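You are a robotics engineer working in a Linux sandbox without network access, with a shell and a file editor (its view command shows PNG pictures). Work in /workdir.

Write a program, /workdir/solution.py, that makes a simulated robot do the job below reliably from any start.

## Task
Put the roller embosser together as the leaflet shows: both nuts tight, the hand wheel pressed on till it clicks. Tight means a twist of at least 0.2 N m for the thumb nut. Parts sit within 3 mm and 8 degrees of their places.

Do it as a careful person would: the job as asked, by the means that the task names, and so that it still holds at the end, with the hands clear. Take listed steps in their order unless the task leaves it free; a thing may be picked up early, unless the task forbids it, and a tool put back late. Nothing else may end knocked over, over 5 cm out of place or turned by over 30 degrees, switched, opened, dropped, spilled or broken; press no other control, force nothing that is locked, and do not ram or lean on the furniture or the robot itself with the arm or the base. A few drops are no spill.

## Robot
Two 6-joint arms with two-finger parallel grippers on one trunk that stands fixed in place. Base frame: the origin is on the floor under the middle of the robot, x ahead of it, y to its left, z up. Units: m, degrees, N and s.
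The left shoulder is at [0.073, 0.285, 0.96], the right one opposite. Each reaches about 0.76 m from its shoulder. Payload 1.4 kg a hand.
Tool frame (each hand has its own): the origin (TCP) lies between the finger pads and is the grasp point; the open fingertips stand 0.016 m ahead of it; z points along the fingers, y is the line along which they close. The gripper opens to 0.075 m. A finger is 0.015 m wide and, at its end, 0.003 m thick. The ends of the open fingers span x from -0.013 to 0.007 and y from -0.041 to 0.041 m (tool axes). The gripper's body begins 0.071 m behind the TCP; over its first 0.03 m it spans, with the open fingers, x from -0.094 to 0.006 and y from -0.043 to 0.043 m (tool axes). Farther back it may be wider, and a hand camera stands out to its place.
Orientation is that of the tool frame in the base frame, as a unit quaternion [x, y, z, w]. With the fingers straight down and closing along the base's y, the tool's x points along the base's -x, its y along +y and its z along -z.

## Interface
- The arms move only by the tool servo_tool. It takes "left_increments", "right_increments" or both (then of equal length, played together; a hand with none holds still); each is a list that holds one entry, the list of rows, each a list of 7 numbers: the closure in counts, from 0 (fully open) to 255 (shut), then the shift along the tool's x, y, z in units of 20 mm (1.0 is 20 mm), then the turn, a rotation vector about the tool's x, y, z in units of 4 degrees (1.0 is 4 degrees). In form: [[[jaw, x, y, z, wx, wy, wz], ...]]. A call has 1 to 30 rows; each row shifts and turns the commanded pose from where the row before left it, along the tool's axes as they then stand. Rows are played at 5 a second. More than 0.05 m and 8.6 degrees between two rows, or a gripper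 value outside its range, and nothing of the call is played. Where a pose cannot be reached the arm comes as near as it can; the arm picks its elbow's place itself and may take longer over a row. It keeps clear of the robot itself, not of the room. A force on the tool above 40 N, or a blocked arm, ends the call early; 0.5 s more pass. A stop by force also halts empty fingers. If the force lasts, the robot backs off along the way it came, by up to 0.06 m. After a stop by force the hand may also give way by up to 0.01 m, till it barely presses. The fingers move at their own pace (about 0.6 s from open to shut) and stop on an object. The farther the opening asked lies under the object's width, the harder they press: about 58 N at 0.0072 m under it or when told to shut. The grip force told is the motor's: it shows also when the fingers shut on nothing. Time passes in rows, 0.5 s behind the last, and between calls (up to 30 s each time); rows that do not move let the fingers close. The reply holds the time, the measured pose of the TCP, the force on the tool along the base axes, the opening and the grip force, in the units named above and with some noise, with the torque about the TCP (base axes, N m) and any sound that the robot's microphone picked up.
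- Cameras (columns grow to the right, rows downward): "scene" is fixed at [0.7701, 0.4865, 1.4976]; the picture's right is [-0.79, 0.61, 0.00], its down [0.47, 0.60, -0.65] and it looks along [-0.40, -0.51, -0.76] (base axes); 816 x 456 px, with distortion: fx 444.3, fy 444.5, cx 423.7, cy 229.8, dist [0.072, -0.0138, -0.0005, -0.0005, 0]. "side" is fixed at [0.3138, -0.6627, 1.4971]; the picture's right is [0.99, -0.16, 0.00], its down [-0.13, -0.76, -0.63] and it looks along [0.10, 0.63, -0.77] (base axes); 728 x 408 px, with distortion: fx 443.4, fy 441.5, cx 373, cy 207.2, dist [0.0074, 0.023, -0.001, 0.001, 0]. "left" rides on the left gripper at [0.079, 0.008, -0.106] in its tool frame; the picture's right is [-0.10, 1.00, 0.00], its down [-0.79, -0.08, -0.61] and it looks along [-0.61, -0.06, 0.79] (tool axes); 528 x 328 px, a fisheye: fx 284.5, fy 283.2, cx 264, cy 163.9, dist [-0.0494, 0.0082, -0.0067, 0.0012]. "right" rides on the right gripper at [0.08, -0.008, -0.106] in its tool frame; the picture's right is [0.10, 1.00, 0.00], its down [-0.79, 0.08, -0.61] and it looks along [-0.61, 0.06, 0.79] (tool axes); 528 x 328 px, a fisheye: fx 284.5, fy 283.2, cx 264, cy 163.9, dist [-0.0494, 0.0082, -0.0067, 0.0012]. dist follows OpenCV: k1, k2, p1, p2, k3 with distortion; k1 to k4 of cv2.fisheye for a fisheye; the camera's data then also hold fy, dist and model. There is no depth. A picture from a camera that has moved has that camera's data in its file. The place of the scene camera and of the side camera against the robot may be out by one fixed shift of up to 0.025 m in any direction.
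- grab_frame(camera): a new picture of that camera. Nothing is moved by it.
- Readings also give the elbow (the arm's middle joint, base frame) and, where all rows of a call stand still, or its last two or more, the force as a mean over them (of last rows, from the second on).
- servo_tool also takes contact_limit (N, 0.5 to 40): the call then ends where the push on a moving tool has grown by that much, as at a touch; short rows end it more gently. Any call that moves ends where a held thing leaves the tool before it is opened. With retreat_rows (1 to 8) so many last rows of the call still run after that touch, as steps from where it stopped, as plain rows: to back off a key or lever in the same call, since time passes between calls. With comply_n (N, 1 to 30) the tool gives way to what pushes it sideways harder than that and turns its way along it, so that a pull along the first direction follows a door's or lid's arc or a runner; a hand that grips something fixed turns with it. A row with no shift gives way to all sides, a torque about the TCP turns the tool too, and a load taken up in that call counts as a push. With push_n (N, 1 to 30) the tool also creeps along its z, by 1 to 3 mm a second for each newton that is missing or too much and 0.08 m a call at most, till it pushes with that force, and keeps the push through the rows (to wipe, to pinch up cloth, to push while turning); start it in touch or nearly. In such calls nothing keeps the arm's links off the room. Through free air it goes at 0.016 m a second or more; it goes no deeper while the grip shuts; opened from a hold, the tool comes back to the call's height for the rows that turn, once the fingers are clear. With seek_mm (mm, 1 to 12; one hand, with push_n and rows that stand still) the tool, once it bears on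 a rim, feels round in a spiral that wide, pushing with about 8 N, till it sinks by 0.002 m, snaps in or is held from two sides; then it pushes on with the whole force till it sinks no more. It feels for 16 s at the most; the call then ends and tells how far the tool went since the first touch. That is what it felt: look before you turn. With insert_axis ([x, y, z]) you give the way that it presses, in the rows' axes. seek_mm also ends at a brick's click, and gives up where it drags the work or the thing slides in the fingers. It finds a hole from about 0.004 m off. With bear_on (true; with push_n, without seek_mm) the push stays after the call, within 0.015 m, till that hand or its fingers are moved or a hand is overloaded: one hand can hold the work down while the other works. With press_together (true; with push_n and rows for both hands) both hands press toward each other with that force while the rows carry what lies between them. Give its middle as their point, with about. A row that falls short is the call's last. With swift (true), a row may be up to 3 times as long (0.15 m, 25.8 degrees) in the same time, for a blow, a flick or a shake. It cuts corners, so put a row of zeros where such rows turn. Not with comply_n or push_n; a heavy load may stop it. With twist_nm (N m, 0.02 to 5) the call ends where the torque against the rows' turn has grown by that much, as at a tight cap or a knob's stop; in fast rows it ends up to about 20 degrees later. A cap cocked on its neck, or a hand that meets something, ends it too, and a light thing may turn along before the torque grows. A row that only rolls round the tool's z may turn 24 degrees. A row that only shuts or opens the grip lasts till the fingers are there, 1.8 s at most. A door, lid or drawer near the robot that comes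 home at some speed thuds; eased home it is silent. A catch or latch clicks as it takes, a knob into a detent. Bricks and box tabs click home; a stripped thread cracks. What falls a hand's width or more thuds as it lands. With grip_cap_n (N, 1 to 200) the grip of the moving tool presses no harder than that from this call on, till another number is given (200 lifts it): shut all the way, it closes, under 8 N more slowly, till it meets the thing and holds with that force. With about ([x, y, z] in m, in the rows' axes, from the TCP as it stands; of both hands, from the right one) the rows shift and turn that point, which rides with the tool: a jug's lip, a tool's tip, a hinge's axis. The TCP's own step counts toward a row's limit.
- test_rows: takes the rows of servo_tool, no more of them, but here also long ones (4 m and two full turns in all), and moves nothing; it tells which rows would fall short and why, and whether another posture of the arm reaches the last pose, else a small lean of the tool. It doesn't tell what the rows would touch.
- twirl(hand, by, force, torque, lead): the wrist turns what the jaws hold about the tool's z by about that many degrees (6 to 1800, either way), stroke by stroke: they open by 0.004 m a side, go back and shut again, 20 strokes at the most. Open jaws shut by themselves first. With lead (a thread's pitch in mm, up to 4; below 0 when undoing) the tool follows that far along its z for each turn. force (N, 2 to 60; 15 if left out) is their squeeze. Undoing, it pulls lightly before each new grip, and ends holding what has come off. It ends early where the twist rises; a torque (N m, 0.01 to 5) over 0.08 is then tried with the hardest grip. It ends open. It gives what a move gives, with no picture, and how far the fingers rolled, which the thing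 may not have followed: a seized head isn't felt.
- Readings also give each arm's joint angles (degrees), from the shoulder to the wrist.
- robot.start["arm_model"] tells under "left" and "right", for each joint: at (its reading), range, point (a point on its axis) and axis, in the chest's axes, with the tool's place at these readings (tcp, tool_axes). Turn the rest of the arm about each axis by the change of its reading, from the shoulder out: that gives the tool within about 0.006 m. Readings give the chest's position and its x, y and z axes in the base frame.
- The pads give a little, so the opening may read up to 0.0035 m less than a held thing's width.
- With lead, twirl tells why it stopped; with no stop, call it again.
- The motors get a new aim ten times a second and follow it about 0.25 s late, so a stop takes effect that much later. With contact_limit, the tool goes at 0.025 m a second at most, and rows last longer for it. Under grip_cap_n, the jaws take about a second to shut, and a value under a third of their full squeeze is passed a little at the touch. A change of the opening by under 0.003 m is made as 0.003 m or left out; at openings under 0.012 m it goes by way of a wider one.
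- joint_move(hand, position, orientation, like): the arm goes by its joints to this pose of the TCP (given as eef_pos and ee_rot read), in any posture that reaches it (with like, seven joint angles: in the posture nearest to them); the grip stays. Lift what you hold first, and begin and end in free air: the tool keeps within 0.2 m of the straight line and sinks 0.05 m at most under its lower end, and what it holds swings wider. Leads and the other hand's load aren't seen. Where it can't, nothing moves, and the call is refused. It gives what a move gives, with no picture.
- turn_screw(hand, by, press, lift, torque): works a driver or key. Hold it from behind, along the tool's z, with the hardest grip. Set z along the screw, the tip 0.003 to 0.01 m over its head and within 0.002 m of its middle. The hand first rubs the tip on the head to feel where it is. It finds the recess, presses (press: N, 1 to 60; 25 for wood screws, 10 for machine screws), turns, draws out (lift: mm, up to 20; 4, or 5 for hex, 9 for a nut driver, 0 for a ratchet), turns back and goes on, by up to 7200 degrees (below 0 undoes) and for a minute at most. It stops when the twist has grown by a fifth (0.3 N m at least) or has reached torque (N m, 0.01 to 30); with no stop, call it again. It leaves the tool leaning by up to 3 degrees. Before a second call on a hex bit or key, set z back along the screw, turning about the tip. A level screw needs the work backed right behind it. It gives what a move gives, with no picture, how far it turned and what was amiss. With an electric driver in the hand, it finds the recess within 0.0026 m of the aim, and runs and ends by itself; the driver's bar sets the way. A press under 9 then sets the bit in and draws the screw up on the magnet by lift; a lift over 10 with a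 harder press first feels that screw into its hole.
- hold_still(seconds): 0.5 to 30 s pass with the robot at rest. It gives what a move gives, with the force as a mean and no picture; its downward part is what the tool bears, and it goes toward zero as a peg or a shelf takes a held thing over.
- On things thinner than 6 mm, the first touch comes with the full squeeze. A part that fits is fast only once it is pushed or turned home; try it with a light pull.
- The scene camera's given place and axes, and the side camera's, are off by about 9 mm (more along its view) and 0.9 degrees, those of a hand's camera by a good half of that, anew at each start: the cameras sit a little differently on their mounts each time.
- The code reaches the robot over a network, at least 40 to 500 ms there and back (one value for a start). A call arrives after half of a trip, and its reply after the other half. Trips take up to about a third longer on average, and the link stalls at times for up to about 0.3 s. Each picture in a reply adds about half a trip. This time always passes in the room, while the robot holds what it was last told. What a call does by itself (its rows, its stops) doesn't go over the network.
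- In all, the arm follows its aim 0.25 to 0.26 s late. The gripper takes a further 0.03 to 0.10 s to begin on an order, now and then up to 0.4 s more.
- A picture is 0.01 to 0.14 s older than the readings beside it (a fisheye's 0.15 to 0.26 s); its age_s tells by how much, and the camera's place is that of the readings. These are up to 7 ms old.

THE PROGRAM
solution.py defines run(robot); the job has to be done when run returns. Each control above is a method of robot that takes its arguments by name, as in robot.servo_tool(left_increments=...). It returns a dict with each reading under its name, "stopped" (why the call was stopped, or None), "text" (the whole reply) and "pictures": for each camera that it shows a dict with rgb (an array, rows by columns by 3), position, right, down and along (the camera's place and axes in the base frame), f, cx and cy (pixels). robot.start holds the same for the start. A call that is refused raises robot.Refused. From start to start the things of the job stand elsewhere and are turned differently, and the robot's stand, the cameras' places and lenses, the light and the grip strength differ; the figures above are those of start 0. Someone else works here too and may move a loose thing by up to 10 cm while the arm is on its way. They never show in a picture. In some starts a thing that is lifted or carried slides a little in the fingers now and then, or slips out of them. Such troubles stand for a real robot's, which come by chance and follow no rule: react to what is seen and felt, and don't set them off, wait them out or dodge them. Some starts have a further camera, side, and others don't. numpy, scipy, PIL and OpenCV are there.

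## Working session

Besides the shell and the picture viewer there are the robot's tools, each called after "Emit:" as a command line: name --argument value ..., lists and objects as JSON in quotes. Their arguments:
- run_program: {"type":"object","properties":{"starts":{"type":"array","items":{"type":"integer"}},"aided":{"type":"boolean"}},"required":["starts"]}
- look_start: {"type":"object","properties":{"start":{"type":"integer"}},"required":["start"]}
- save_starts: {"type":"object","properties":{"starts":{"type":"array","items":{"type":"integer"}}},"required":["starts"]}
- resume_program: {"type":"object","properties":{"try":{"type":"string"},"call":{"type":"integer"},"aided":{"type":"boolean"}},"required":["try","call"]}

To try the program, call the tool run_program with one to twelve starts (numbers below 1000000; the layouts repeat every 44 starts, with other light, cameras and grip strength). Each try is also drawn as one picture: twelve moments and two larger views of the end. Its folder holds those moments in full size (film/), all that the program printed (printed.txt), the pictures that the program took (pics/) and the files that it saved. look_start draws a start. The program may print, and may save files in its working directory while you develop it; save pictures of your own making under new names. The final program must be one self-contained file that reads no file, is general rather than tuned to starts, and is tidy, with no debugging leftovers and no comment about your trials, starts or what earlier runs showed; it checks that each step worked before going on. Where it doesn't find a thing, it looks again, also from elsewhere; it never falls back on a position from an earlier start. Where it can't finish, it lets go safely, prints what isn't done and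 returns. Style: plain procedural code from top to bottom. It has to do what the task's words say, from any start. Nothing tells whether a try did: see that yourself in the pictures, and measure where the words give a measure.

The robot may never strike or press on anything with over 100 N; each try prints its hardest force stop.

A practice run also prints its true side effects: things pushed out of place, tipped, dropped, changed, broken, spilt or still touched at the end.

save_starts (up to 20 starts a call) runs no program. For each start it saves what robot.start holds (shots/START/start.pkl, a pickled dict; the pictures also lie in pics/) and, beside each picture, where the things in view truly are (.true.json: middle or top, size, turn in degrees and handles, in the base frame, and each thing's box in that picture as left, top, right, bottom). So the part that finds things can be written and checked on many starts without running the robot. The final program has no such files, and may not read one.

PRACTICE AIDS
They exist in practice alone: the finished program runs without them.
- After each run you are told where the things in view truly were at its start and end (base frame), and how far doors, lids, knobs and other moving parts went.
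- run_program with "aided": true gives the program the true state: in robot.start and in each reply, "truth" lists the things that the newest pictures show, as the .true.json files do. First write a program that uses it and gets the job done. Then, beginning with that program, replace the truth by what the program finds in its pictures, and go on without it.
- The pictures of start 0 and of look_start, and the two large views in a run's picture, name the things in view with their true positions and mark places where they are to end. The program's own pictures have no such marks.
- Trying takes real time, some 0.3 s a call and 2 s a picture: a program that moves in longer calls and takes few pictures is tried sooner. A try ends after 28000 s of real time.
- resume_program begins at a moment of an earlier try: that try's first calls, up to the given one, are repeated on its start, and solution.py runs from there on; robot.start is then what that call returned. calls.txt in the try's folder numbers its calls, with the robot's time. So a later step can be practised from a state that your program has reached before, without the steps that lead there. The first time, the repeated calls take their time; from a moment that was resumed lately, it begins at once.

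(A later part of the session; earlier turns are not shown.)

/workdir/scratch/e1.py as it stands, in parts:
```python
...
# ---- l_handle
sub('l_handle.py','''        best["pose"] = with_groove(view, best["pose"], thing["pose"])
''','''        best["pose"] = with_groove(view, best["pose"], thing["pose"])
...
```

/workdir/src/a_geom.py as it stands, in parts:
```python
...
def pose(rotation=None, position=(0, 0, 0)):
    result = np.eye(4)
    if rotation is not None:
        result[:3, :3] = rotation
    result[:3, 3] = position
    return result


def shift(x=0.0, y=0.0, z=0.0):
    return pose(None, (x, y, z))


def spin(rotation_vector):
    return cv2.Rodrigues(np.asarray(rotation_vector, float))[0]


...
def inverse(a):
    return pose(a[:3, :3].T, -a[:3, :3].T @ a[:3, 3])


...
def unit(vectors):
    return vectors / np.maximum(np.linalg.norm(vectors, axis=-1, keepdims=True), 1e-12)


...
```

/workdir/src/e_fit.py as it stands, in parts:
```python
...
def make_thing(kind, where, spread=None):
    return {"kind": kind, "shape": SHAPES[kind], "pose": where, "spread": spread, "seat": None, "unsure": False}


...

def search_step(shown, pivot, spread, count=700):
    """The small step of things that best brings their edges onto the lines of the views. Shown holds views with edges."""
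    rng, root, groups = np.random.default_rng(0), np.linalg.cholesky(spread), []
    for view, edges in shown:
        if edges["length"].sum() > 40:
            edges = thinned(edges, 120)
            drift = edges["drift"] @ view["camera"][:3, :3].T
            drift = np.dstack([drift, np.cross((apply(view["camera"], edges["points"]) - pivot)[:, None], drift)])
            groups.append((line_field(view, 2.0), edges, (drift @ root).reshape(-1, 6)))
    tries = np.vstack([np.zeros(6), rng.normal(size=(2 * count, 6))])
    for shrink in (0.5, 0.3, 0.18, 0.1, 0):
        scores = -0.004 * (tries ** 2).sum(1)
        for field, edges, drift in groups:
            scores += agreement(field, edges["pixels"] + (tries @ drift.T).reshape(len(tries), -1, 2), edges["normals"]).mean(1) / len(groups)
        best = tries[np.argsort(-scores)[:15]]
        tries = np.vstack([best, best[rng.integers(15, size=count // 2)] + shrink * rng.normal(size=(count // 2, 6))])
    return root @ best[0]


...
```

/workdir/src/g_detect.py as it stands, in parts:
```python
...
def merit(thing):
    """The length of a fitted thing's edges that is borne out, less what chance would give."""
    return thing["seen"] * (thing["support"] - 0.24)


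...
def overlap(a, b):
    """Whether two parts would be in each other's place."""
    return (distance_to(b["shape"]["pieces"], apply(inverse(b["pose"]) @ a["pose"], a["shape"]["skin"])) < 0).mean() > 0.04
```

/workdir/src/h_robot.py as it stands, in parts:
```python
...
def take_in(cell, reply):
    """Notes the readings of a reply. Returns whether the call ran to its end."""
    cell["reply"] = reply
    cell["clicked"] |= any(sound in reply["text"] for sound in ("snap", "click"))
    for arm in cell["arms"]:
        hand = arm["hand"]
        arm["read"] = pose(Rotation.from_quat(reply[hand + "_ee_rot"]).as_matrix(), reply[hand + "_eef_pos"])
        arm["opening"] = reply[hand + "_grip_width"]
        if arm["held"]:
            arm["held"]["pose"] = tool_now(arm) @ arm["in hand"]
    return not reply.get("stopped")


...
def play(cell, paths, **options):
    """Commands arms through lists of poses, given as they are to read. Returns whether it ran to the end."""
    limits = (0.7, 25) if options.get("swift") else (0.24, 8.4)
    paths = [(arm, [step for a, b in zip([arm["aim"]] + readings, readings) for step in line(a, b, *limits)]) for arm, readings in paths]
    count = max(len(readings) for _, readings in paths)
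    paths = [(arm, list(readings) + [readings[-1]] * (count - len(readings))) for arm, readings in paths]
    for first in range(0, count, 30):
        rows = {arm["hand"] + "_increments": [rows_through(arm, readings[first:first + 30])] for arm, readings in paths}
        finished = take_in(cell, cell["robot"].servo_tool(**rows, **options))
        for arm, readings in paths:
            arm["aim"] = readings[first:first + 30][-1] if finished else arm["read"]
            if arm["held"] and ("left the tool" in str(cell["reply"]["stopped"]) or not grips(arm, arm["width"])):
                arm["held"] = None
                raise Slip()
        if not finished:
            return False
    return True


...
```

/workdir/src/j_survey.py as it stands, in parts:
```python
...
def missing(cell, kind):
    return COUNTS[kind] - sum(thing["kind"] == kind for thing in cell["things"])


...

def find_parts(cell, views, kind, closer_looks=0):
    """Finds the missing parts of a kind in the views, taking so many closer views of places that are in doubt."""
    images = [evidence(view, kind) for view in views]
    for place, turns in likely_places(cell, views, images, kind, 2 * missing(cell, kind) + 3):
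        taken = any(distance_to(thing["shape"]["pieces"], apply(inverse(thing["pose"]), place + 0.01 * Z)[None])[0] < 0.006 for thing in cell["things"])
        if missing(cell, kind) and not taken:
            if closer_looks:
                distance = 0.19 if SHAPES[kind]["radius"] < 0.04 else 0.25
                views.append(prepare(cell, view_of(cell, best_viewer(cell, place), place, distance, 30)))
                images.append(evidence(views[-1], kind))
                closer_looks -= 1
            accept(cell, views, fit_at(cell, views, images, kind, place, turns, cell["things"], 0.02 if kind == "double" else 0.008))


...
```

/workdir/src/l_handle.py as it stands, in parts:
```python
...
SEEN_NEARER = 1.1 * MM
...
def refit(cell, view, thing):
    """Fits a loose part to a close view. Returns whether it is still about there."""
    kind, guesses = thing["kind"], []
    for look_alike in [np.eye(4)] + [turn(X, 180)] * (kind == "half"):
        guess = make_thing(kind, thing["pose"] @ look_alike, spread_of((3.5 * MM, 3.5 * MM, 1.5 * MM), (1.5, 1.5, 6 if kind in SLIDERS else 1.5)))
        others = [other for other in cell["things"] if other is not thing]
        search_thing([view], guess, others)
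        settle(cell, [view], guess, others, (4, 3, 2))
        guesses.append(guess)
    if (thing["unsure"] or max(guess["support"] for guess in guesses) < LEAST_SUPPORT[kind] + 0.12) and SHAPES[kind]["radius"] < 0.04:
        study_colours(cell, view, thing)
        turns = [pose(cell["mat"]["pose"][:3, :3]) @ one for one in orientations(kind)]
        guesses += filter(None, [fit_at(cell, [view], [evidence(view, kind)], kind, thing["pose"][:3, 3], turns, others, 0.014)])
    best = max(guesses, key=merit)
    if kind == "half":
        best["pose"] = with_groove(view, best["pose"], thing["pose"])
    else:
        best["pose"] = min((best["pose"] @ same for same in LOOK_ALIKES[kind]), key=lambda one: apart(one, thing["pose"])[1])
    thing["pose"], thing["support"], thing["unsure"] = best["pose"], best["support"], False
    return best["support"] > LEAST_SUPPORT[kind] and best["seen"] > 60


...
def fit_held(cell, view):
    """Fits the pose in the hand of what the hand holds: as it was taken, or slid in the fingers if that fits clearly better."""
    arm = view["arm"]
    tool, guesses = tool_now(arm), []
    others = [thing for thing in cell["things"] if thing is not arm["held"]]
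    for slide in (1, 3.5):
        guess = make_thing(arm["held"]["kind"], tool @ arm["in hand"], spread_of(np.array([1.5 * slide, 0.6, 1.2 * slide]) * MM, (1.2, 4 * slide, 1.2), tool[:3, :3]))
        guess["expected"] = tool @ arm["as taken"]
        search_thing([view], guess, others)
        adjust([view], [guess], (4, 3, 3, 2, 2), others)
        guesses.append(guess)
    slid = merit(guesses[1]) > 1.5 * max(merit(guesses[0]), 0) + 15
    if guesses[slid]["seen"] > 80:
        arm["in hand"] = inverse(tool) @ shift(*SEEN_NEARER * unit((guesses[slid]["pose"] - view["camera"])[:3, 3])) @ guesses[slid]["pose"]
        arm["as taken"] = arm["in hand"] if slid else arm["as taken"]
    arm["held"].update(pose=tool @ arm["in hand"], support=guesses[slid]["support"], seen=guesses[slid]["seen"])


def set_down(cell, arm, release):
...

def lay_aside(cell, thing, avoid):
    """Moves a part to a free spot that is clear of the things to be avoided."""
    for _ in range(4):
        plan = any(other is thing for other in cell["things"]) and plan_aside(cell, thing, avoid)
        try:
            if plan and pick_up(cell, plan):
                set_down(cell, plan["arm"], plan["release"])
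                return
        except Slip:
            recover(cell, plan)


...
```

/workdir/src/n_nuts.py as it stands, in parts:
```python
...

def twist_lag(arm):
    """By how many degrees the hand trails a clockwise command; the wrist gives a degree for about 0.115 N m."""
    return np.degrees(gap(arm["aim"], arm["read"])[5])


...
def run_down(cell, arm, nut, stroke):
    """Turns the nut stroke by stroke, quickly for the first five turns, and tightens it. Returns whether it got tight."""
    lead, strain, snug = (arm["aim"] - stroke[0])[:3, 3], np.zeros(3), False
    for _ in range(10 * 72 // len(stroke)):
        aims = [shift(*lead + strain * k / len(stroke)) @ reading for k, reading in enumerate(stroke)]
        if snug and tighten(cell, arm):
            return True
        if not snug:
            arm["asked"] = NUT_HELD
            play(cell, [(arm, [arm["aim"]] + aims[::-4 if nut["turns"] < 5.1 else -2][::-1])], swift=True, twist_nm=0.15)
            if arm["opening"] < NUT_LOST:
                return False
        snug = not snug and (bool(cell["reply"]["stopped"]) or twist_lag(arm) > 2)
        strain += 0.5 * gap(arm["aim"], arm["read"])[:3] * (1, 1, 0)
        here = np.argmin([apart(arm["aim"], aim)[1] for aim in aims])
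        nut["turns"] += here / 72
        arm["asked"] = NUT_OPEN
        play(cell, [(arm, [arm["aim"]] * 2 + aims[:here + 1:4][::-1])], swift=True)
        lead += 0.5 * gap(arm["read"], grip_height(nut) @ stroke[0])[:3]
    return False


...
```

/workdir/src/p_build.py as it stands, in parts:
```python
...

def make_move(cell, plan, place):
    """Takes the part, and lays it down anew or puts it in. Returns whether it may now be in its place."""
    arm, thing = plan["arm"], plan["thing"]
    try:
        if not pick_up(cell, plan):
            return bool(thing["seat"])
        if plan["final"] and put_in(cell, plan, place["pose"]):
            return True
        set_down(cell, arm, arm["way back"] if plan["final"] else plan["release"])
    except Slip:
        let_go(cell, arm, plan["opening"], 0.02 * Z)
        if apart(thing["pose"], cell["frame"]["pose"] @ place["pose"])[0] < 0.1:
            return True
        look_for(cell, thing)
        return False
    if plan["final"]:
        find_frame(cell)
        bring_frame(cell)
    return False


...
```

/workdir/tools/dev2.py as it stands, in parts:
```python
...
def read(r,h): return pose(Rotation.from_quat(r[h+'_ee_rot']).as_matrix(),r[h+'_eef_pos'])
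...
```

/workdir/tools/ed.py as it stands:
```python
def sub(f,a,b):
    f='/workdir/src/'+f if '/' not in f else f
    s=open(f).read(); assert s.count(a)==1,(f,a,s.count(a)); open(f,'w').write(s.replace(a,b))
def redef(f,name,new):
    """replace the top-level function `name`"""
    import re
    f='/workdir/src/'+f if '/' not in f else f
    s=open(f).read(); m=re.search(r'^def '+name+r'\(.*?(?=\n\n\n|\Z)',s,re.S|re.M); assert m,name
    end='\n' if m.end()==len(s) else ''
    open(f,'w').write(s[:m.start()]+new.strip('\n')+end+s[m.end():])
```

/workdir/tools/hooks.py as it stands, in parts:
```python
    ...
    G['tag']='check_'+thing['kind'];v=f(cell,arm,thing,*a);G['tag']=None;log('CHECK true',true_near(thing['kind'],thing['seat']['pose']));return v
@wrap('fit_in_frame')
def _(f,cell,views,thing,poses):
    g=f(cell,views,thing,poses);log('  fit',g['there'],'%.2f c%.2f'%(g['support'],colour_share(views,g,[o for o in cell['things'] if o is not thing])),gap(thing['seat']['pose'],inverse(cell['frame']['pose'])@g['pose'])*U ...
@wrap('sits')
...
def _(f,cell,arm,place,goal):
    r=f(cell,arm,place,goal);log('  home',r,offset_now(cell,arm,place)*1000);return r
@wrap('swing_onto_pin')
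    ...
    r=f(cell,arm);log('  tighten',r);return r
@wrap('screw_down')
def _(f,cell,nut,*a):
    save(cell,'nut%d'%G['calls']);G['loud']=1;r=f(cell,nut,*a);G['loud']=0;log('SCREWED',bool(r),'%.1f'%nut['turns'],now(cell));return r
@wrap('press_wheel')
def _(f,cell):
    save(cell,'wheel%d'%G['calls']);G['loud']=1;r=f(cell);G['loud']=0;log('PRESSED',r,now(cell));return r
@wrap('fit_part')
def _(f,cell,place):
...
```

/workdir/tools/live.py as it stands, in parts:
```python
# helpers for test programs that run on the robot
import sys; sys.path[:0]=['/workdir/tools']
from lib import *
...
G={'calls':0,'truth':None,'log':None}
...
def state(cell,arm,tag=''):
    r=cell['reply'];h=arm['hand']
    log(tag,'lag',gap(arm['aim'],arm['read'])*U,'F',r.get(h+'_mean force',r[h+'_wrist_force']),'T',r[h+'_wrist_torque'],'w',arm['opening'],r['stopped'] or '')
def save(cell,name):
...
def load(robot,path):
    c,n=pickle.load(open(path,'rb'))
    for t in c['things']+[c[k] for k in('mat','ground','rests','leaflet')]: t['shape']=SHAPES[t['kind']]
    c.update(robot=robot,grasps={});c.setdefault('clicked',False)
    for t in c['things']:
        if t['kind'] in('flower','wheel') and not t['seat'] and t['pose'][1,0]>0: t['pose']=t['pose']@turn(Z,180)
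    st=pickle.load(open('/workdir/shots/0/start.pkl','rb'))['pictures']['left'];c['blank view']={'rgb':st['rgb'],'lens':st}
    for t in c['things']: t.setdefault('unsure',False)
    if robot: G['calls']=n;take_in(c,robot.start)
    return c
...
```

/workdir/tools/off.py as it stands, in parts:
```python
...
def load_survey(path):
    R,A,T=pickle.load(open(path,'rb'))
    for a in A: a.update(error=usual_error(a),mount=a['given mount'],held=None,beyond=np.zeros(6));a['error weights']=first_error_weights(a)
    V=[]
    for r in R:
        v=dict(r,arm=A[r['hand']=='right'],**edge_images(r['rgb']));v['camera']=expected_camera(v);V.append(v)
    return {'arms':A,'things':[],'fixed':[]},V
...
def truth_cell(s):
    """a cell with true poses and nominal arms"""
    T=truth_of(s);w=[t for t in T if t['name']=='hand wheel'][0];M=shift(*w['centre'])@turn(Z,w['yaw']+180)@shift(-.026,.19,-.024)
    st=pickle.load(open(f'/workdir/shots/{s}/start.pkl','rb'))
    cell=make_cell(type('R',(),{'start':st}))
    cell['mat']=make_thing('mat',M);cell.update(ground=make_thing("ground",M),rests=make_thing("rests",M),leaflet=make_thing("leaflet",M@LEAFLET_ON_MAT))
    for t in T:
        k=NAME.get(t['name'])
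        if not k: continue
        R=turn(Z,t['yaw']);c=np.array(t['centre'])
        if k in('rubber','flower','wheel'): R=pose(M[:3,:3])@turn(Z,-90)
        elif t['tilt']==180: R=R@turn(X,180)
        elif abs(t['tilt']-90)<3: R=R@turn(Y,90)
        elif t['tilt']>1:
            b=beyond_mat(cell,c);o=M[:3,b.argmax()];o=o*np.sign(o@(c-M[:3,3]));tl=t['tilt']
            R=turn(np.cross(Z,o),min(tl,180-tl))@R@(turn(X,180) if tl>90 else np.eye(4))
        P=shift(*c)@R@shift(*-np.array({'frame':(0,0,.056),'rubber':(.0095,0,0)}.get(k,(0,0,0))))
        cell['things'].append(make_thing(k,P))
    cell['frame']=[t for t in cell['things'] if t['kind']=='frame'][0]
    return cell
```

Emit:
run_program --starts '[13,17,23,43]' --aided true

```text
start 13: the program ran to its end; ended at 76 s after 35 calls; force stops 0; side effects: em middle0 is still touched; picture: runs/033_start13/film.png
truly, at the start (base frame, m): embosser frame middle [0.389, -0.023, 0.805], turned 179.0 degrees; half bearing middle [0.436, -0.459, 0.747], turned 30.0 degrees; double bearing middle [0.538, -0.09, 0.764], turned 5.0 degrees; half bearing middle [0.343, -0.386, 0.756], turned -89.0 degrees; spring pad middle [0.434, -0.352, 0.755], turned 81.0 degrees; half bearing middle [0.32, -0.342, 0.756], turned -46.0 degrees; double bearing middle [0.552, -0.462, 0.755], turned -53.0 degrees; half bearing middle [0.407, -0.223, 0.756], turned -89.0 degrees; spring pad middle [0.363, -0.429, 0.753], turned 34.0 degrees; rubber roller middle [0.35, 0.197, 0.764], turned 1.0 degrees; flower roller middle [0.426, 0.207, 0.764], turned -179.0 degrees; top bridge middle [0.58, 0.264, 0.752], turned 94.0 degrees; feed plate middle [0.552, -0.311, 0.762], turned -89.0 degrees; thumb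 nut middle [0.491, -0.299, 0.754], turned 108.0 degrees; thumb nut middle [0.439, -0.295, 0.754], turned -57.0 degrees; hand wheel middle [0.477, -0.232, 0.773], turned -179.0 degrees
truly, at the end (base frame, m): embosser frame middle [0.389, -0.023, 0.805], turned 179.0 degrees; half bearing middle [0.436, -0.459, 0.747], turned 30.0 degrees; double bearing middle [0.365, -0.274, 0.784], turned 81.0 degrees; half bearing middle [0.343, -0.386, 0.756], turned -89.0 degrees; spring pad middle [0.434, -0.352, 0.755], turned 81.0 degrees; half bearing middle [0.32, -0.342, 0.756], turned -46.0 degrees; double bearing middle [0.552, -0.462, 0.755], turned -53.0 degrees; half bearing middle [0.407, -0.223, 0.756], turned -89.0 degrees; spring pad middle [0.363, -0.429, 0.753], turned 34.0 degrees; rubber roller middle [0.35, 0.197, 0.764], turned 1.0 degrees; flower roller middle [0.426, 0.207, 0.764], turned -179.0 degrees; top bridge middle [0.58, 0.264, 0.752], turned 94.0 degrees; feed plate middle [0.552, -0.311, 0.762], turned -89.0 degrees; thumb nut middle [0.491, -0.299, 0.754], turned 108.0 degrees; thumb nut middle [0.439, -0.295, 0.754], turned -57.0 degrees; hand wheel middle [0.477, -0.232, 0.773], turned -179.0 degrees
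  File "SRC", line 1829, in set_down
  File "SRC", line 1817, in fit_held
TypeError: list indices must be integers or slices, not numpy.bool

start 17: the program ran to its end; ended at 103 s after 56 calls; force stops 0; side effects: em foot0 is still touched; picture: runs/033_start17/film.png
truly, at the start (base frame, m): embosser frame middle [0.44, -0.036, 0.805], turned 0.0 degrees; half bearing middle [0.341, -0.327, 0.756], turned 107.0 degrees; double bearing middle [0.271, 0.049, 0.764], turned 36.0 degrees; half bearing middle [0.272, -0.322, 0.756], turned -92.0 degrees; spring pad middle [0.335, -0.226, 0.755], turned 155.0 degrees; half bearing middle [0.27, -0.235, 0.756], turned -62.0 degrees; double bearing middle [0.352, -0.411, 0.755], turned 56.0 degrees; half bearing middle [0.344, -0.162, 0.756], turned -92.0 degrees; spring pad middle [0.258, -0.41, 0.746], turned -26.0 degrees; rubber roller middle [0.307, 0.26, 0.764], turned -2.0 degrees; flower roller middle [0.384, 0.267, 0.764], turned 178.0 degrees; top bridge middle [0.521, 0.324, 0.759], turned -63.0 degrees; feed plate middle [0.485, -0.257, 0.762], turned -92.0 degrees; thumb nut middle [0.5, -0.394, 0.745], turned 54.0 degrees; thumb nut middle [0.407, -0.258, 0.754], turned -157.0 degrees; hand wheel middle [0.413, -0.175, 0.773], turned 178.0 degrees
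truly, at the end (base frame, m): embosser frame middle [0.426, 0.005, 0.805], turned 122.0 degrees; half bearing middle [0.454, -0.069, 0.866], turned 122.0 degrees; double bearing middle [0.271, 0.049, 0.764], turned 36.0 degrees; half bearing middle [0.272, -0.322, 0.756], turned -92.0 degrees; spring pad middle [0.335, -0.226, 0.755], turned 155.0 degrees; half bearing middle [0.27, -0.235, 0.756], turned -62.0 degrees; double bearing middle [0.352, -0.411, 0.755], turned 56.0 degrees; half bearing middle [0.344, -0.162, 0.756], turned -92.0 degrees; spring pad middle [0.258, -0.41, 0.746], turned -26.0 degrees; rubber roller middle [0.307, 0.26, 0.764], turned -2.0 degrees; flower roller middle [0.383, 0.267, 0.764], turned 178.0 degrees; top bridge middle [0.521, 0.324, 0.759], turned -63.0 degrees; feed plate middle [0.485, -0.257, 0.762], turned -92.0 degrees; thumb nut middle [0.5, -0.394, 0.745], turned 54.0 degrees; thumb nut middle [0.407, -0.258, 0.754], turned -157.0 degrees; hand wheel middle [0.413, -0.175, 0.773], turned 178.0 degrees
  File "SRC", line 1885, in look_at_frame
  File "SRC", line 1817, in fit_held
TypeError: list indices must be integers or slices, not numpy.bool

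start 23: the program ran to its end; ended at 97 s after 52 calls; force stops 0; side effects: em foot0 is still touched; picture: runs/033_start23/film.png
truly, at the start (base frame, m): embosser frame middle [0.405, 0.052, 0.805], turned -100.0 degrees; half bearing middle [0.49, -0.224, 0.756], turned 169.0 degrees; double bearing middle [0.585, -0.016, 0.764], turned 32.0 degrees; half bearing middle [0.34, -0.242, 0.756], turned -90.0 degrees; spring pad middle [0.34, -0.134, 0.755], turned -90.0 degrees; half bearing middle [0.476, -0.173, 0.756], turned -150.0 degrees; double bearing middle [0.411, -0.284, 0.76], turned -14.0 degrees; half bearing middle [0.406, -0.08, 0.756], turned -90.0 degrees; spring pad middle [0.387, -0.218, 0.755], turned -72.0 degrees; rubber roller middle [0.354, 0.34, 0.764], turned 0.0 degrees; flower roller middle [0.431, 0.35, 0.764], turned -180.0 degrees; top bridge middle [0.55, 0.44, 0.758], turned 44.0 degrees; feed plate middle [0.55, -0.17, 0.762], turned -90.0 degrees; thumb nut middle [0.505, -0.284, 0.752], turned -163.0 degrees; thumb nut middle [0.352, -0.293, 0.745], turned -67.0 degrees; hand wheel middle [0.476, -0.09, 0.773], turned -180.0 degrees
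truly, at the end (base frame, m): embosser frame middle [0.401, 0.085, 0.805], turned 123.0 degrees; half bearing middle [0.429, 0.009, 0.863], turned 123.0 degrees; double bearing middle [0.585, -0.016, 0.764], turned 32.0 degrees; half bearing middle [0.34, -0.242, 0.756], turned -90.0 degrees; spring pad middle [0.34, -0.134, 0.755], turned -90.0 degrees; half bearing middle [0.476, -0.173, 0.756], turned -150.0 degrees; double bearing middle [0.411, -0.284, 0.76], turned -14.0 degrees; half bearing middle [0.406, -0.08, 0.756], turned -90.0 degrees; spring pad middle [0.387, -0.218, 0.755], turned -72.0 degrees; rubber roller middle [0.354, 0.341, 0.764], turned 0.0 degrees; flower roller middle [0.431, 0.35, 0.764], turned 180.0 degrees; top bridge middle [0.55, 0.44, 0.758], turned 44.0 degrees; feed plate middle [0.55, -0.17, 0.762], turned -90.0 degrees; thumb nut middle [0.505, -0.284, 0.752], turned -164.0 degrees; thumb nut middle [0.352, -0.293, 0.745], turned -67.0 degrees; hand wheel middle [0.476, -0.09, 0.773], turned 180.0 degrees
  File "SRC", line 1885, in look_at_frame
  File "SRC", line 1817, in fit_held
TypeError: list indices must be integers or slices, not numpy.bool

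start 43: the program ran to its end; ended at 72 s after 45 calls; force stops 0; side effects: em foot1 is still touched; picture: runs/033_start43/film.png
truly, at the start (base frame, m): embosser frame middle [0.388, -0.015, 0.805], turned 83.0 degrees; half bearing middle [0.403, -0.266, 0.756], turned -4.0 degrees; double bearing middle [0.61, -0.152, 0.76], turned -103.0 degrees; half bearing middle [0.34, -0.342, 0.756], turned -90.0 degrees; spring pad middle [0.34, -0.234, 0.755], turned -90.0 degrees; half bearing middle [0.395, -0.347, 0.756], turned -28.0 degrees; double bearing middle [0.431, -0.393, 0.755], turned -80.0 degrees; half bearing middle [0.406, -0.18, 0.756], turned -90.0 degrees; spring pad middle [0.515, -0.411, 0.746], turned 46.0 degrees; rubber roller middle [0.354, 0.24, 0.764], turned 0.0 degrees; flower roller middle [0.431, 0.25, 0.764], turned -180.0 degrees; top bridge middle [0.554, 0.333, 0.759], turned 40.0 degrees; feed plate middle [0.55, -0.27, 0.762], turned -90.0 degrees; thumb nut middle [0.48, -0.265, 0.754], turned 90.0 degrees; thumb nut middle [0.498, -0.327, 0.754], turned -71.0 degrees; hand wheel middle [0.476, -0.19, 0.773], turned -180.0 degrees
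truly, at the end (base frame, m): embosser frame middle [0.409, -0.007, 0.805], turned 121.0 degrees; half bearing middle [0.403, -0.266, 0.756], turned -4.0 degrees; double bearing middle [0.61, -0.152, 0.76], turned -103.0 degrees; half bearing middle [0.34, -0.342, 0.756], turned -90.0 degrees; spring pad middle [0.34, -0.234, 0.755], turned -90.0 degrees; half bearing middle [0.435, -0.085, 0.867], turned -60.0 degrees; double bearing middle [0.431, -0.393, 0.755], turned -80.0 degrees; half bearing middle [0.406, -0.18, 0.756], turned -90.0 degrees; spring pad middle [0.515, -0.411, 0.746], turned 46.0 degrees; rubber roller middle [0.354, 0.24, 0.764], turned 0.0 degrees; flower roller middle [0.431, 0.25, 0.764], turned -180.0 degrees; top bridge middle [0.554, 0.333, 0.759], turned 40.0 degrees; feed plate middle [0.55, -0.27, 0.762], turned -90.0 degrees; thumb nut middle [0.48, -0.265, 0.754], turned 90.0 degrees; thumb nut middle [0.498, -0.327, 0.754], turned -71.0 degrees; hand wheel middle [0.476, -0.19, 0.773], turned -180.0 degrees
  File "SRC", line 1885, in look_at_frame
  File "SRC", line 1817, in fit_held
TypeError: list indices must be integers or slices, not numpy.bool
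```

```bash
cd /workdir; export OMP_NUM_THREADS=1 OPENBLAS_NUM_THREADS=1; python3 - <<'E'
import sys; sys.path[:0]=['tools']
from ed import *
sub('l_handle.py','''    slid = merit(guesses[1]) > 1.5 * max(merit(guesses[0]), 0) + 15
    if guesses[slid]["seen"] > 80:
        arm["in hand"] = inverse(tool) @ shift(*SEEN_NEARER * unit((guesses[slid]["pose"] - view["camera"])[:3, 3])) @ guesses[slid]["pose"]
        arm["as taken"] = arm["in hand"] if slid else arm["as taken"]
    arm["held"].update(pose=tool @ arm["in hand"], support=guesses[slid]["support"], seen=guesses[slid]["seen"])
''','''    slid = merit(guesses[1]) > 1.5 * max(merit(guesses[0]), 0) + 15
    best = guesses[1] if slid else guesses[0]
    if best["seen"] > 80:
        arm["in hand"] = inverse(tool) @ shift(*SEEN_NEARER * unit((best["pose"] - view["camera"])[:3, 3])) @ best["pose"]
        arm["as taken"] = arm["in hand"] if slid else arm["as taken"]
    arm["held"].update(pose=tool @ arm["in hand"], support=best["support"], seen=best["seen"])
''')
E
cat > scratch/smoke.py <<'E'
# runs the program's logic against a kinematic fake; vision results are forced. usage: smoke.py layout failure_rate seed
import sys,os; sys.path[:0]=['/workdir/tools']
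os.makedirs('/tmp/smoke',exist_ok=True);os.chdir('/tmp/smoke')
import live
from live import *
import off,random
s,P,seed=int(sys.argv[1]),float(sys.argv[2]),int(sys.argv[3]);random.seed(seed)
cell=off.truth_cell(s);st=cell['robot'].start;L=live.__dict__
for a in cell['arms']: a['white']=np.array([200.,200,200])
for t in cell['things']: t['support']=.5
bad=lambda w=1: random.random()<P*w
class Fake:
    Refused=RuntimeError;start=st
    def __init__(s): s.p={a['hand']:a['read'] for a in cell['arms']};s.w={'left':.075,'right':.075};s.t=0;s.n=0
    def rep(s,stopped=None,text=''):
        r=dict(text=text,stopped=stopped,time_s=s.t)
        for h,p in s.p.items(): r.update({h+'_eef_pos':p[:3,3],h+'_ee_rot':Rotation.from_matrix(p[:3,:3]).as_quat(),h+'_grip_width':s.w[h],h+'_wrist_force':[0,0,0],h+'_wrist_torque':[0,0,.4]})
        return r
    def servo_tool(s,**k):
        stop=None
        for a in cell['arms']:
            h=a['hand']
            for row in k.get(h+'_increments',[[]])[0]:
                assert len(row)==7 and np.isfinite(row).all()
                f=3 if k.get('swift') else 1
                assert np.linalg.norm(row[1:4])*.02<=.05*f and np.linalg.norm(row[4:])*4<=8.6*f,row
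                s.p[h]=s.p[h]@pose(spin(np.radians(4*np.array(row[4:]))),.02*np.array(row[1:4]));s.t+=.2
                s.w[h]=max(.075*(1-row[0]/255),(G.get('w') or 0)*(0 if bad(.004) else 1))
        if 'twist_nm' in k: s.n+=1;stop='twist' if s.n%5==0 else None
        return s.rep(stop,'heard: snap' if G.get('press') and not bad() else '')
    def grab_frame(s,camera):
        a=cell['arms'][camera=='right'];c=s.p[camera]@a['given mount']
        return {'pictures':{camera:dict(st['pictures'][camera],right=c[:3,0],down=c[:3,1],along=c[:3,2],position=c[:3,3])}}
L['shot']=L['keep']=L['save']=lambda *a,**k:None
L['search_step']=lambda *a,**k:np.zeros(6)
def adjust_(views,things,*a,**k):
    for t in things: t['support']=.05 if bad(.3) else .6-30*(np.linalg.norm(t['pose'][:3,3]-(cell['frame']['pose']@G['S']['pose'])[:3,3])*G['fit'] if G.get('fit') else 0);t['seen']=300;t['colour']=0
L['adjust']=adjust_;L['colour_share']=lambda *a:1.
L['settle']=lambda c,v,g,*a,**k:adjust_(v,[g])
L['fit_at']=lambda *a,**k:None;L['with_groove']=lambda v,a,b:b
def survey_(c): pass
L['survey']=survey_;L['make_cell']=lambda r:(cell.update(robot=r),take_in(cell,F.rep()),cell)[2]
spare=[make_thing(t['kind'],t['pose']) for t in cell['things']]
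def find_parts_(c,v,kind,n=0):
    if missing(c,kind) and not bad():
        o=[t for t in spare if t['kind']==kind and not any(overlap(t,u) for u in c['things'])]
        if o: c['things'].append(make_thing(kind,o[0]['pose']))
L['find_parts']=find_parts_
def flag(name,key,val):
    f=L[name]
    def g(*a,**k):
        old=G.get(key);G[key]=val(*a)
        try: return f(*a,**k)
        finally: G[key]=old
    L[name]=g
flag('make_move','w',lambda c,p,*a:p['width']);flag('drag','w',lambda c,p:p['width']);flag('screw_down','w',lambda *a:.026);flag('press_wheel','press',lambda *a:1)
flag('fit_part','S',lambda c,p:p);flag('fit_in_frame','fit',lambda *a:1);flag('lay_aside','w',lambda *a:.019)
f0=L['pick_up']
def pick_(c,p): G['w']=p['width'];return f0(c,p)
L['pick_up']=pick_
f1=L['twist_lag'];L['twist_lag']=lambda a:4 if sys._getframe(1).f_code.co_name=='tighten' else 0
f2=L['offset_now'];L['offset_now']=lambda *a:f2(*a)+(Z*.02 if bad(.5) else 0)
F=Fake();L['run'](F)
print(open('log.txt').read()[-300:])
E
(time timeout 500 python3 scratch/smoke.py 13 0 0) 2>&1 | tail -20
```

```text
  File "SRC", line 1757, in hover_over
  File "SRC", line 1111, in take_view
KeyError: 'text'


[3] Traceback (most recent call last):
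  File "SRC", line 2479, in run
  File "SRC", line 2030, in bring_frame
  File "SRC", line 1864, in lay_aside
  File "SRC", line 1846, in pick_up
  File "SRC", line 1757, in hover_over
  File "SRC", line 1111, in take_view
KeyError: 'text'

[3] END t=-1 cpu 3


real	0m3.057s
user	0m2.898s
sys	0m0.127s
```

```bash
cd /workdir; export OMP_NUM_THREADS=1 OPENBLAS_NUM_THREADS=1; sed -i "s/return {'pictures':{camera/return {'text':'','pictures':{camera/" scratch/smoke.py; (time timeout 500 python3 scratch/smoke.py 13 0 0) 2>&1 | tail -20; grep -v '   r[0-9]' /tmp/smoke/log.txt | grep "SEAT\|PLAN\|FAIL\|SIT\|SCREW\|PRESS" | cut -c1-120 | tail -22
```

```text
-0.  0. -0. -0.] F [0, 0, 0] T [0, 0, 0.4] w 0.0 
[366] NOTE heard: snap
[366]        lag [-0. -0. -0.  0. -0. -0.] F [0, 0, 0] T [0, 0, 0.4] w 0.066 
[367] NOTE heard: snap
[367]        lag [-0. -0. -0.  0. -0. -0.] F [0, 0, 0] T [0, 0, 0.4] w 0.066 
[367] PRESSED True t=309
[368] END t=314 cpu 12


real	0m12.538s
user	0m12.345s
sys	0m0.122s
[126] PLAN flower t=93 cpu 0.2 left cost 21 moves 1 rise 0.0 open 39 w 30 skew 0
[148] ==== SEAT 6 upper half bearing t=110
[148] PLAN half t=110 cpu 0.1 right cost 10 moves 1 rise 3.0 open 33 w 19 skew 0
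[167] ==== SEAT 7 upper half bearing t=124
[167] PLAN half t=124 cpu 0.1 right cost 11 moves 1 rise 3.0 open 33 w 19 skew 0
[185] ==== SEAT 8 spring pad t=137
[185] PLAN pad t=137 cpu 0.1 right cost 7 moves 1 rise 0.0 open 33 w 19 skew 0
[202] ==== SEAT 9 spring pad t=147
[202] PLAN pad t=147 cpu 0.0 right cost 10 moves 1 rise 2.7 open 33 w 19 skew 0
[219] ==== SEAT 10 top bridge t=162
[219] PLAN bridge t=162 cpu 0.1 left cost 22 moves 1 rise 0.0 open 38 w 24 skew 0
[237] ==== SEAT 11 thumb nut t=179
[237] PLAN nut t=179 cpu 0.2 right cost 10 moves 1 rise 0.0 open 40 w 26 skew 0
[273] SCREWED True 2.5 t=218
[275] ==== SEAT 12 thumb nut t=219
[275] PLAN nut t=219 cpu 0.2 right cost 10 moves 1 rise 0.0 open 40 w 26 skew 0
[311] SCREWED True 2.5 t=260
[313] ==== SEAT 13 feed plate t=261
[313] PLAN feed t=261 cpu 0.1 right cost 13 moves 1 rise 0.0 open 17 w 3 skew 0
[334] ==== SEAT 14 hand wheel t=278
[334] PLAN wheel t=278 cpu 0.0 right cost 15 moves 1 rise 0.0 open 62 w 48 skew 0
[367] PRESSED True t=309
```

```bash
cd /workdir; export OMP_NUM_THREADS=1 OPENBLAS_NUM_THREADS=1; for a in "17 0.15 1" "23 0.3 2" "5 0.3 3" "6 0.2 4" "8 0.4 5"; do echo "== $a"; timeout 100 python3 scratch/smoke.py $a 2>&1 | grep -v "lag \[" | tail -7 | cut -c1-200; grep -c "SLIP" /tmp/smoke/log.txt; done
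```

```text
== 17 0.15 1
ag [0. 0. 0. 0. 0. 0.] F [0, 0, 0] T [0, 0, 0.4] w 0.0 
[435] NOTE heard: snap
[436] NOTE heard: snap
[436] PRESSED True t=372
[437] END t=377 cpu 12

0
== 23 0.3 2
0, 0, 0.4] w 0.066 
[412] PRESSED True t=381
[413] END t=386 cpu 12

0
== 5 0.3 3
 0. -0. -0. -0.] F [0, 0, 0] T [0, 0, 0.4] w 0.0 
[413] NOTE heard: snap
[414] NOTE heard: snap
[414] PRESSED True t=369
[415] END t=374 cpu 13

0
== 6 0.2 4
 0. -0. -0.  0.] F [0, 0, 0] T [0, 0, 0.4] w 0.0 
[431] NOTE heard: snap
[432] NOTE heard: snap
[432] PRESSED True t=385
[433] END t=390 cpu 16

0
== 8 0.4 5
4] NOTE heard: snap
[536] PRESSED True t=474
[537] END t=479 cpu 17

2
```

Emit:
run_program --starts '[13,17,23,43]' --aided true

```text
start 13: the program ran to its end; ended at 1203 s after 648 calls; force stops 0; side effects: none; picture: runs/034_start13/film.png
truly, at the start (base frame, m): embosser frame middle [0.389, -0.023, 0.805], turned 179.0 degrees; half bearing middle [0.436, -0.459, 0.747], turned 30.0 degrees; double bearing middle [0.538, -0.09, 0.764], turned 5.0 degrees; half bearing middle [0.343, -0.386, 0.756], turned -89.0 degrees; spring pad middle [0.434, -0.352, 0.755], turned 81.0 degrees; half bearing middle [0.32, -0.342, 0.756], turned -46.0 degrees; double bearing middle [0.552, -0.462, 0.755], turned -53.0 degrees; half bearing middle [0.407, -0.223, 0.756], turned -89.0 degrees; spring pad middle [0.363, -0.429, 0.753], turned 34.0 degrees; rubber roller middle [0.35, 0.197, 0.764], turned 1.0 degrees; flower roller middle [0.426, 0.207, 0.764], turned -179.0 degrees; top bridge middle [0.58, 0.264, 0.752], turned 94.0 degrees; feed plate middle [0.552, -0.311, 0.762], turned -89.0 degrees; thumb nut middle [0.491, -0.299, 0.754], turned 108.0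 degrees; thumb nut middle [0.439, -0.295, 0.754], turned -57.0 degrees; hand wheel middle [0.477, -0.232, 0.773], turned -179.0 degrees
truly, at the end (base frame, m): embosser frame middle [0.408, -0.045, 0.805], turned 122.0 degrees; half bearing middle [0.436, -0.122, 0.78], turned 122.0 degrees; double bearing middle [0.436, -0.122, 0.802], turned 123.0 degrees; half bearing middle [0.35, 0.013, 0.824], turned -58.0 degrees; spring pad middle [0.436, -0.122, 0.837], turned 122.0 degrees; half bearing middle [0.35, 0.013, 0.78], turned -58.0 degrees; double bearing middle [0.35, 0.013, 0.802], turned -58.0 degrees; half bearing middle [0.436, -0.123, 0.824], turned -58.0 degrees; spring pad middle [0.351, 0.012, 0.837], turned 123.0 degrees; rubber roller middle [0.389, -0.047, 0.786], turned -148.0 degrees; flower roller middle [0.393, -0.055, 0.817], turned 32.0 degrees; top bridge middle [0.394, -0.055, 0.847], turned 123.0 degrees; feed plate middle [0.552, -0.311, 0.762], turned -89.0 degrees; thumb nut middle [0.332, 0.001, 0.855], turned 141.0 degrees; thumb nut middle [0.454, -0.111, 0.855], turned 12.0 degrees; hand wheel middle [0.476, -0.232, 0.773], turned -179.0 degrees
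  File "SRC", line 1275, in align
  File "SRC", line 668, in search_camera
IndexError: list index out of range

start 17: the program ran to its end; ended at 824 s after 491 calls; force stops 0; side effects: none; picture: runs/034_start17/film.png
truly, at the start (base frame, m): embosser frame middle [0.44, -0.036, 0.805], turned 0.0 degrees; half bearing middle [0.341, -0.327, 0.756], turned 107.0 degrees; double bearing middle [0.271, 0.049, 0.764], turned 36.0 degrees; half bearing middle [0.272, -0.322, 0.756], turned -92.0 degrees; spring pad middle [0.335, -0.226, 0.755], turned 155.0 degrees; half bearing middle [0.27, -0.235, 0.756], turned -62.0 degrees; double bearing middle [0.352, -0.411, 0.755], turned 56.0 degrees; half bearing middle [0.344, -0.162, 0.756], turned -92.0 degrees; spring pad middle [0.258, -0.41, 0.746], turned -26.0 degrees; rubber roller middle [0.307, 0.26, 0.764], turned -2.0 degrees; flower roller middle [0.384, 0.267, 0.764], turned 178.0 degrees; top bridge middle [0.521, 0.324, 0.759], turned -63.0 degrees; feed plate middle [0.485, -0.257, 0.762], turned -92.0 degrees; thumb nut middle [0.5, -0.394, 0.745], turned 54.0 degrees; thumb nut middle [0.407, -0.258, 0.754], turned -157.0 degrees; hand wheel middle [0.413, -0.175, 0.773], turned 178.0 degrees
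truly, at the end (base frame, m): embosser frame middle [0.426, 0.004, 0.805], turned 121.0 degrees; half bearing middle [0.452, -0.075, 0.78], turned 121.0 degrees; double bearing middle [0.37, 0.064, 0.802], turned 120.0 degrees; half bearing middle [0.453, -0.075, 0.824], turned -59.0 degrees; spring pad middle [0.452, -0.075, 0.837], turned 121.0 degrees; half bearing middle [0.37, 0.064, 0.78], turned -60.0 degrees; double bearing middle [0.453, -0.075, 0.802], turned 121.0 degrees; half bearing middle [0.37, 0.064, 0.824], turned -61.0 degrees; spring pad middle [0.371, 0.063, 0.837], turned 120.0 degrees; rubber roller middle [0.407, 0.001, 0.786], turned -149.0 degrees; flower roller middle [0.411, -0.005, 0.817], turned 31.0 degrees; top bridge middle [0.412, -0.006, 0.847], turned -59.0 degrees; feed plate middle [0.457, 0.021, 0.802], turned -59.0 degrees; thumb nut middle [0.352, 0.053, 0.855], turned 95.0 degrees; thumb nut middle [0.47, -0.064, 0.855], turned -85.0 degrees; hand wheel middle [0.359, 0.083, 0.786], turned 31.0 degrees

start 23: the program ran to its end; ended at 860 s after 516 calls; force stops 0; side effects: none; picture: runs/034_start23/film.png
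truly, at the start (base frame, m): embosser frame middle [0.405, 0.052, 0.805], turned -100.0 degrees; half bearing middle [0.49, -0.224, 0.756], turned 169.0 degrees; double bearing middle [0.585, -0.016, 0.764], turned 32.0 degrees; half bearing middle [0.34, -0.242, 0.756], turned -90.0 degrees; spring pad middle [0.34, -0.134, 0.755], turned -90.0 degrees; half bearing middle [0.476, -0.173, 0.756], turned -150.0 degrees; double bearing middle [0.411, -0.284, 0.76], turned -14.0 degrees; half bearing middle [0.406, -0.08, 0.756], turned -90.0 degrees; spring pad middle [0.387, -0.218, 0.755], turned -72.0 degrees; rubber roller middle [0.354, 0.34, 0.764], turned 0.0 degrees; flower roller middle [0.431, 0.35, 0.764], turned -180.0 degrees; top bridge middle [0.55, 0.44, 0.758], turned 44.0 degrees; feed plate middle [0.55, -0.17, 0.762], turned -90.0 degrees; thumb nut middle [0.505, -0.284, 0.752], turned -163.0 degrees; thumb nut middle [0.352, -0.293, 0.745], turned -67.0 degrees; hand wheel middle [0.476, -0.09, 0.773], turned -180.0 degrees
truly, at the end (base frame, m): embosser frame middle [0.403, 0.084, 0.805], turned 123.0 degrees; half bearing middle [0.344, 0.142, 0.78], turned 122.0 degrees; double bearing middle [0.344, 0.142, 0.802], turned 123.0 degrees; half bearing middle [0.433, 0.007, 0.824], turned -57.0 degrees; spring pad middle [0.344, 0.141, 0.837], turned -57.0 degrees; half bearing middle [0.433, 0.007, 0.78], turned -57.0 degrees; double bearing middle [0.433, 0.007, 0.802], turned 123.0 degrees; half bearing middle [0.344, 0.142, 0.824], turned -57.0 degrees; spring pad middle [0.432, 0.008, 0.837], turned -57.0 degrees; rubber roller middle [0.384, 0.081, 0.786], turned -146.0 degrees; flower roller middle [0.389, 0.073, 0.817], turned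 33.0 degrees; top bridge middle [0.388, 0.074, 0.847], turned -57.0 degrees; feed plate middle [0.432, 0.103, 0.802], turned -57.0 degrees; thumb nut middle [0.327, 0.13, 0.855], turned 57.0 degrees; thumb nut middle [0.45, 0.019, 0.855], turned 125.0 degrees; hand wheel middle [0.332, 0.16, 0.786], turned -146.0 degrees

start 43: the program ran to its end; ended at 729 s after 480 calls; force stops 0; side effects: none; picture: runs/034_start43/film.png
truly, at the start (base frame, m): embosser frame middle [0.388, -0.015, 0.805], turned 83.0 degrees; half bearing middle [0.403, -0.266, 0.756], turned -4.0 degrees; double bearing middle [0.61, -0.152, 0.76], turned -103.0 degrees; half bearing middle [0.34, -0.342, 0.756], turned -90.0 degrees; spring pad middle [0.34, -0.234, 0.755], turned -90.0 degrees; half bearing middle [0.395, -0.347, 0.756], turned -28.0 degrees; double bearing middle [0.431, -0.393, 0.755], turned -80.0 degrees; half bearing middle [0.406, -0.18, 0.756], turned -90.0 degrees; spring pad middle [0.515, -0.411, 0.746], turned 46.0 degrees; rubber roller middle [0.354, 0.24, 0.764], turned 0.0 degrees; flower roller middle [0.431, 0.25, 0.764], turned -180.0 degrees; top bridge middle [0.554, 0.333, 0.759], turned 40.0 degrees; feed plate middle [0.55, -0.27, 0.762], turned -90.0 degrees; thumb nut middle [0.48, -0.265, 0.754], turned 90.0 degrees; thumb nut middle [0.498, -0.327, 0.754], turned -71.0 degrees; hand wheel middle [0.476, -0.19, 0.773], turned -180.0 degrees
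truly, at the end (base frame, m): embosser frame middle [0.408, -0.007, 0.805], turned 121.0 degrees; half bearing middle [0.351, 0.053, 0.78], turned -60.0 degrees; double bearing middle [0.351, 0.053, 0.802], turned -60.0 degrees; half bearing middle [0.434, -0.085, 0.824], turned -59.0 degrees; spring pad middle [0.434, -0.085, 0.837], turned -59.0 degrees; half bearing middle [0.434, -0.085, 0.78], turned -59.0 degrees; double bearing middle [0.434, -0.085, 0.802], turned -59.0 degrees; half bearing middle [0.351, 0.052, 0.824], turned -60.0 degrees; rubber roller middle [0.389, -0.009, 0.786], turned -149.0 degrees; flower roller middle [0.392, -0.016, 0.817], turned 31.0 degrees; top bridge middle [0.393, -0.016, 0.847], turned -59.0 degrees; feed plate middle [0.438, 0.011, 0.802], turned -59.0 degrees; thumb nut middle [0.333, 0.042, 0.855], turned 108.0 degrees; thumb nut middle [0.452, -0.073, 0.855], turned -33.0 degrees; hand wheel middle [0.34, 0.072, 0.786], turned 31.0 degrees; burnisher middle [0.335, -0.69, 0.752], turned -86.0 degrees
```

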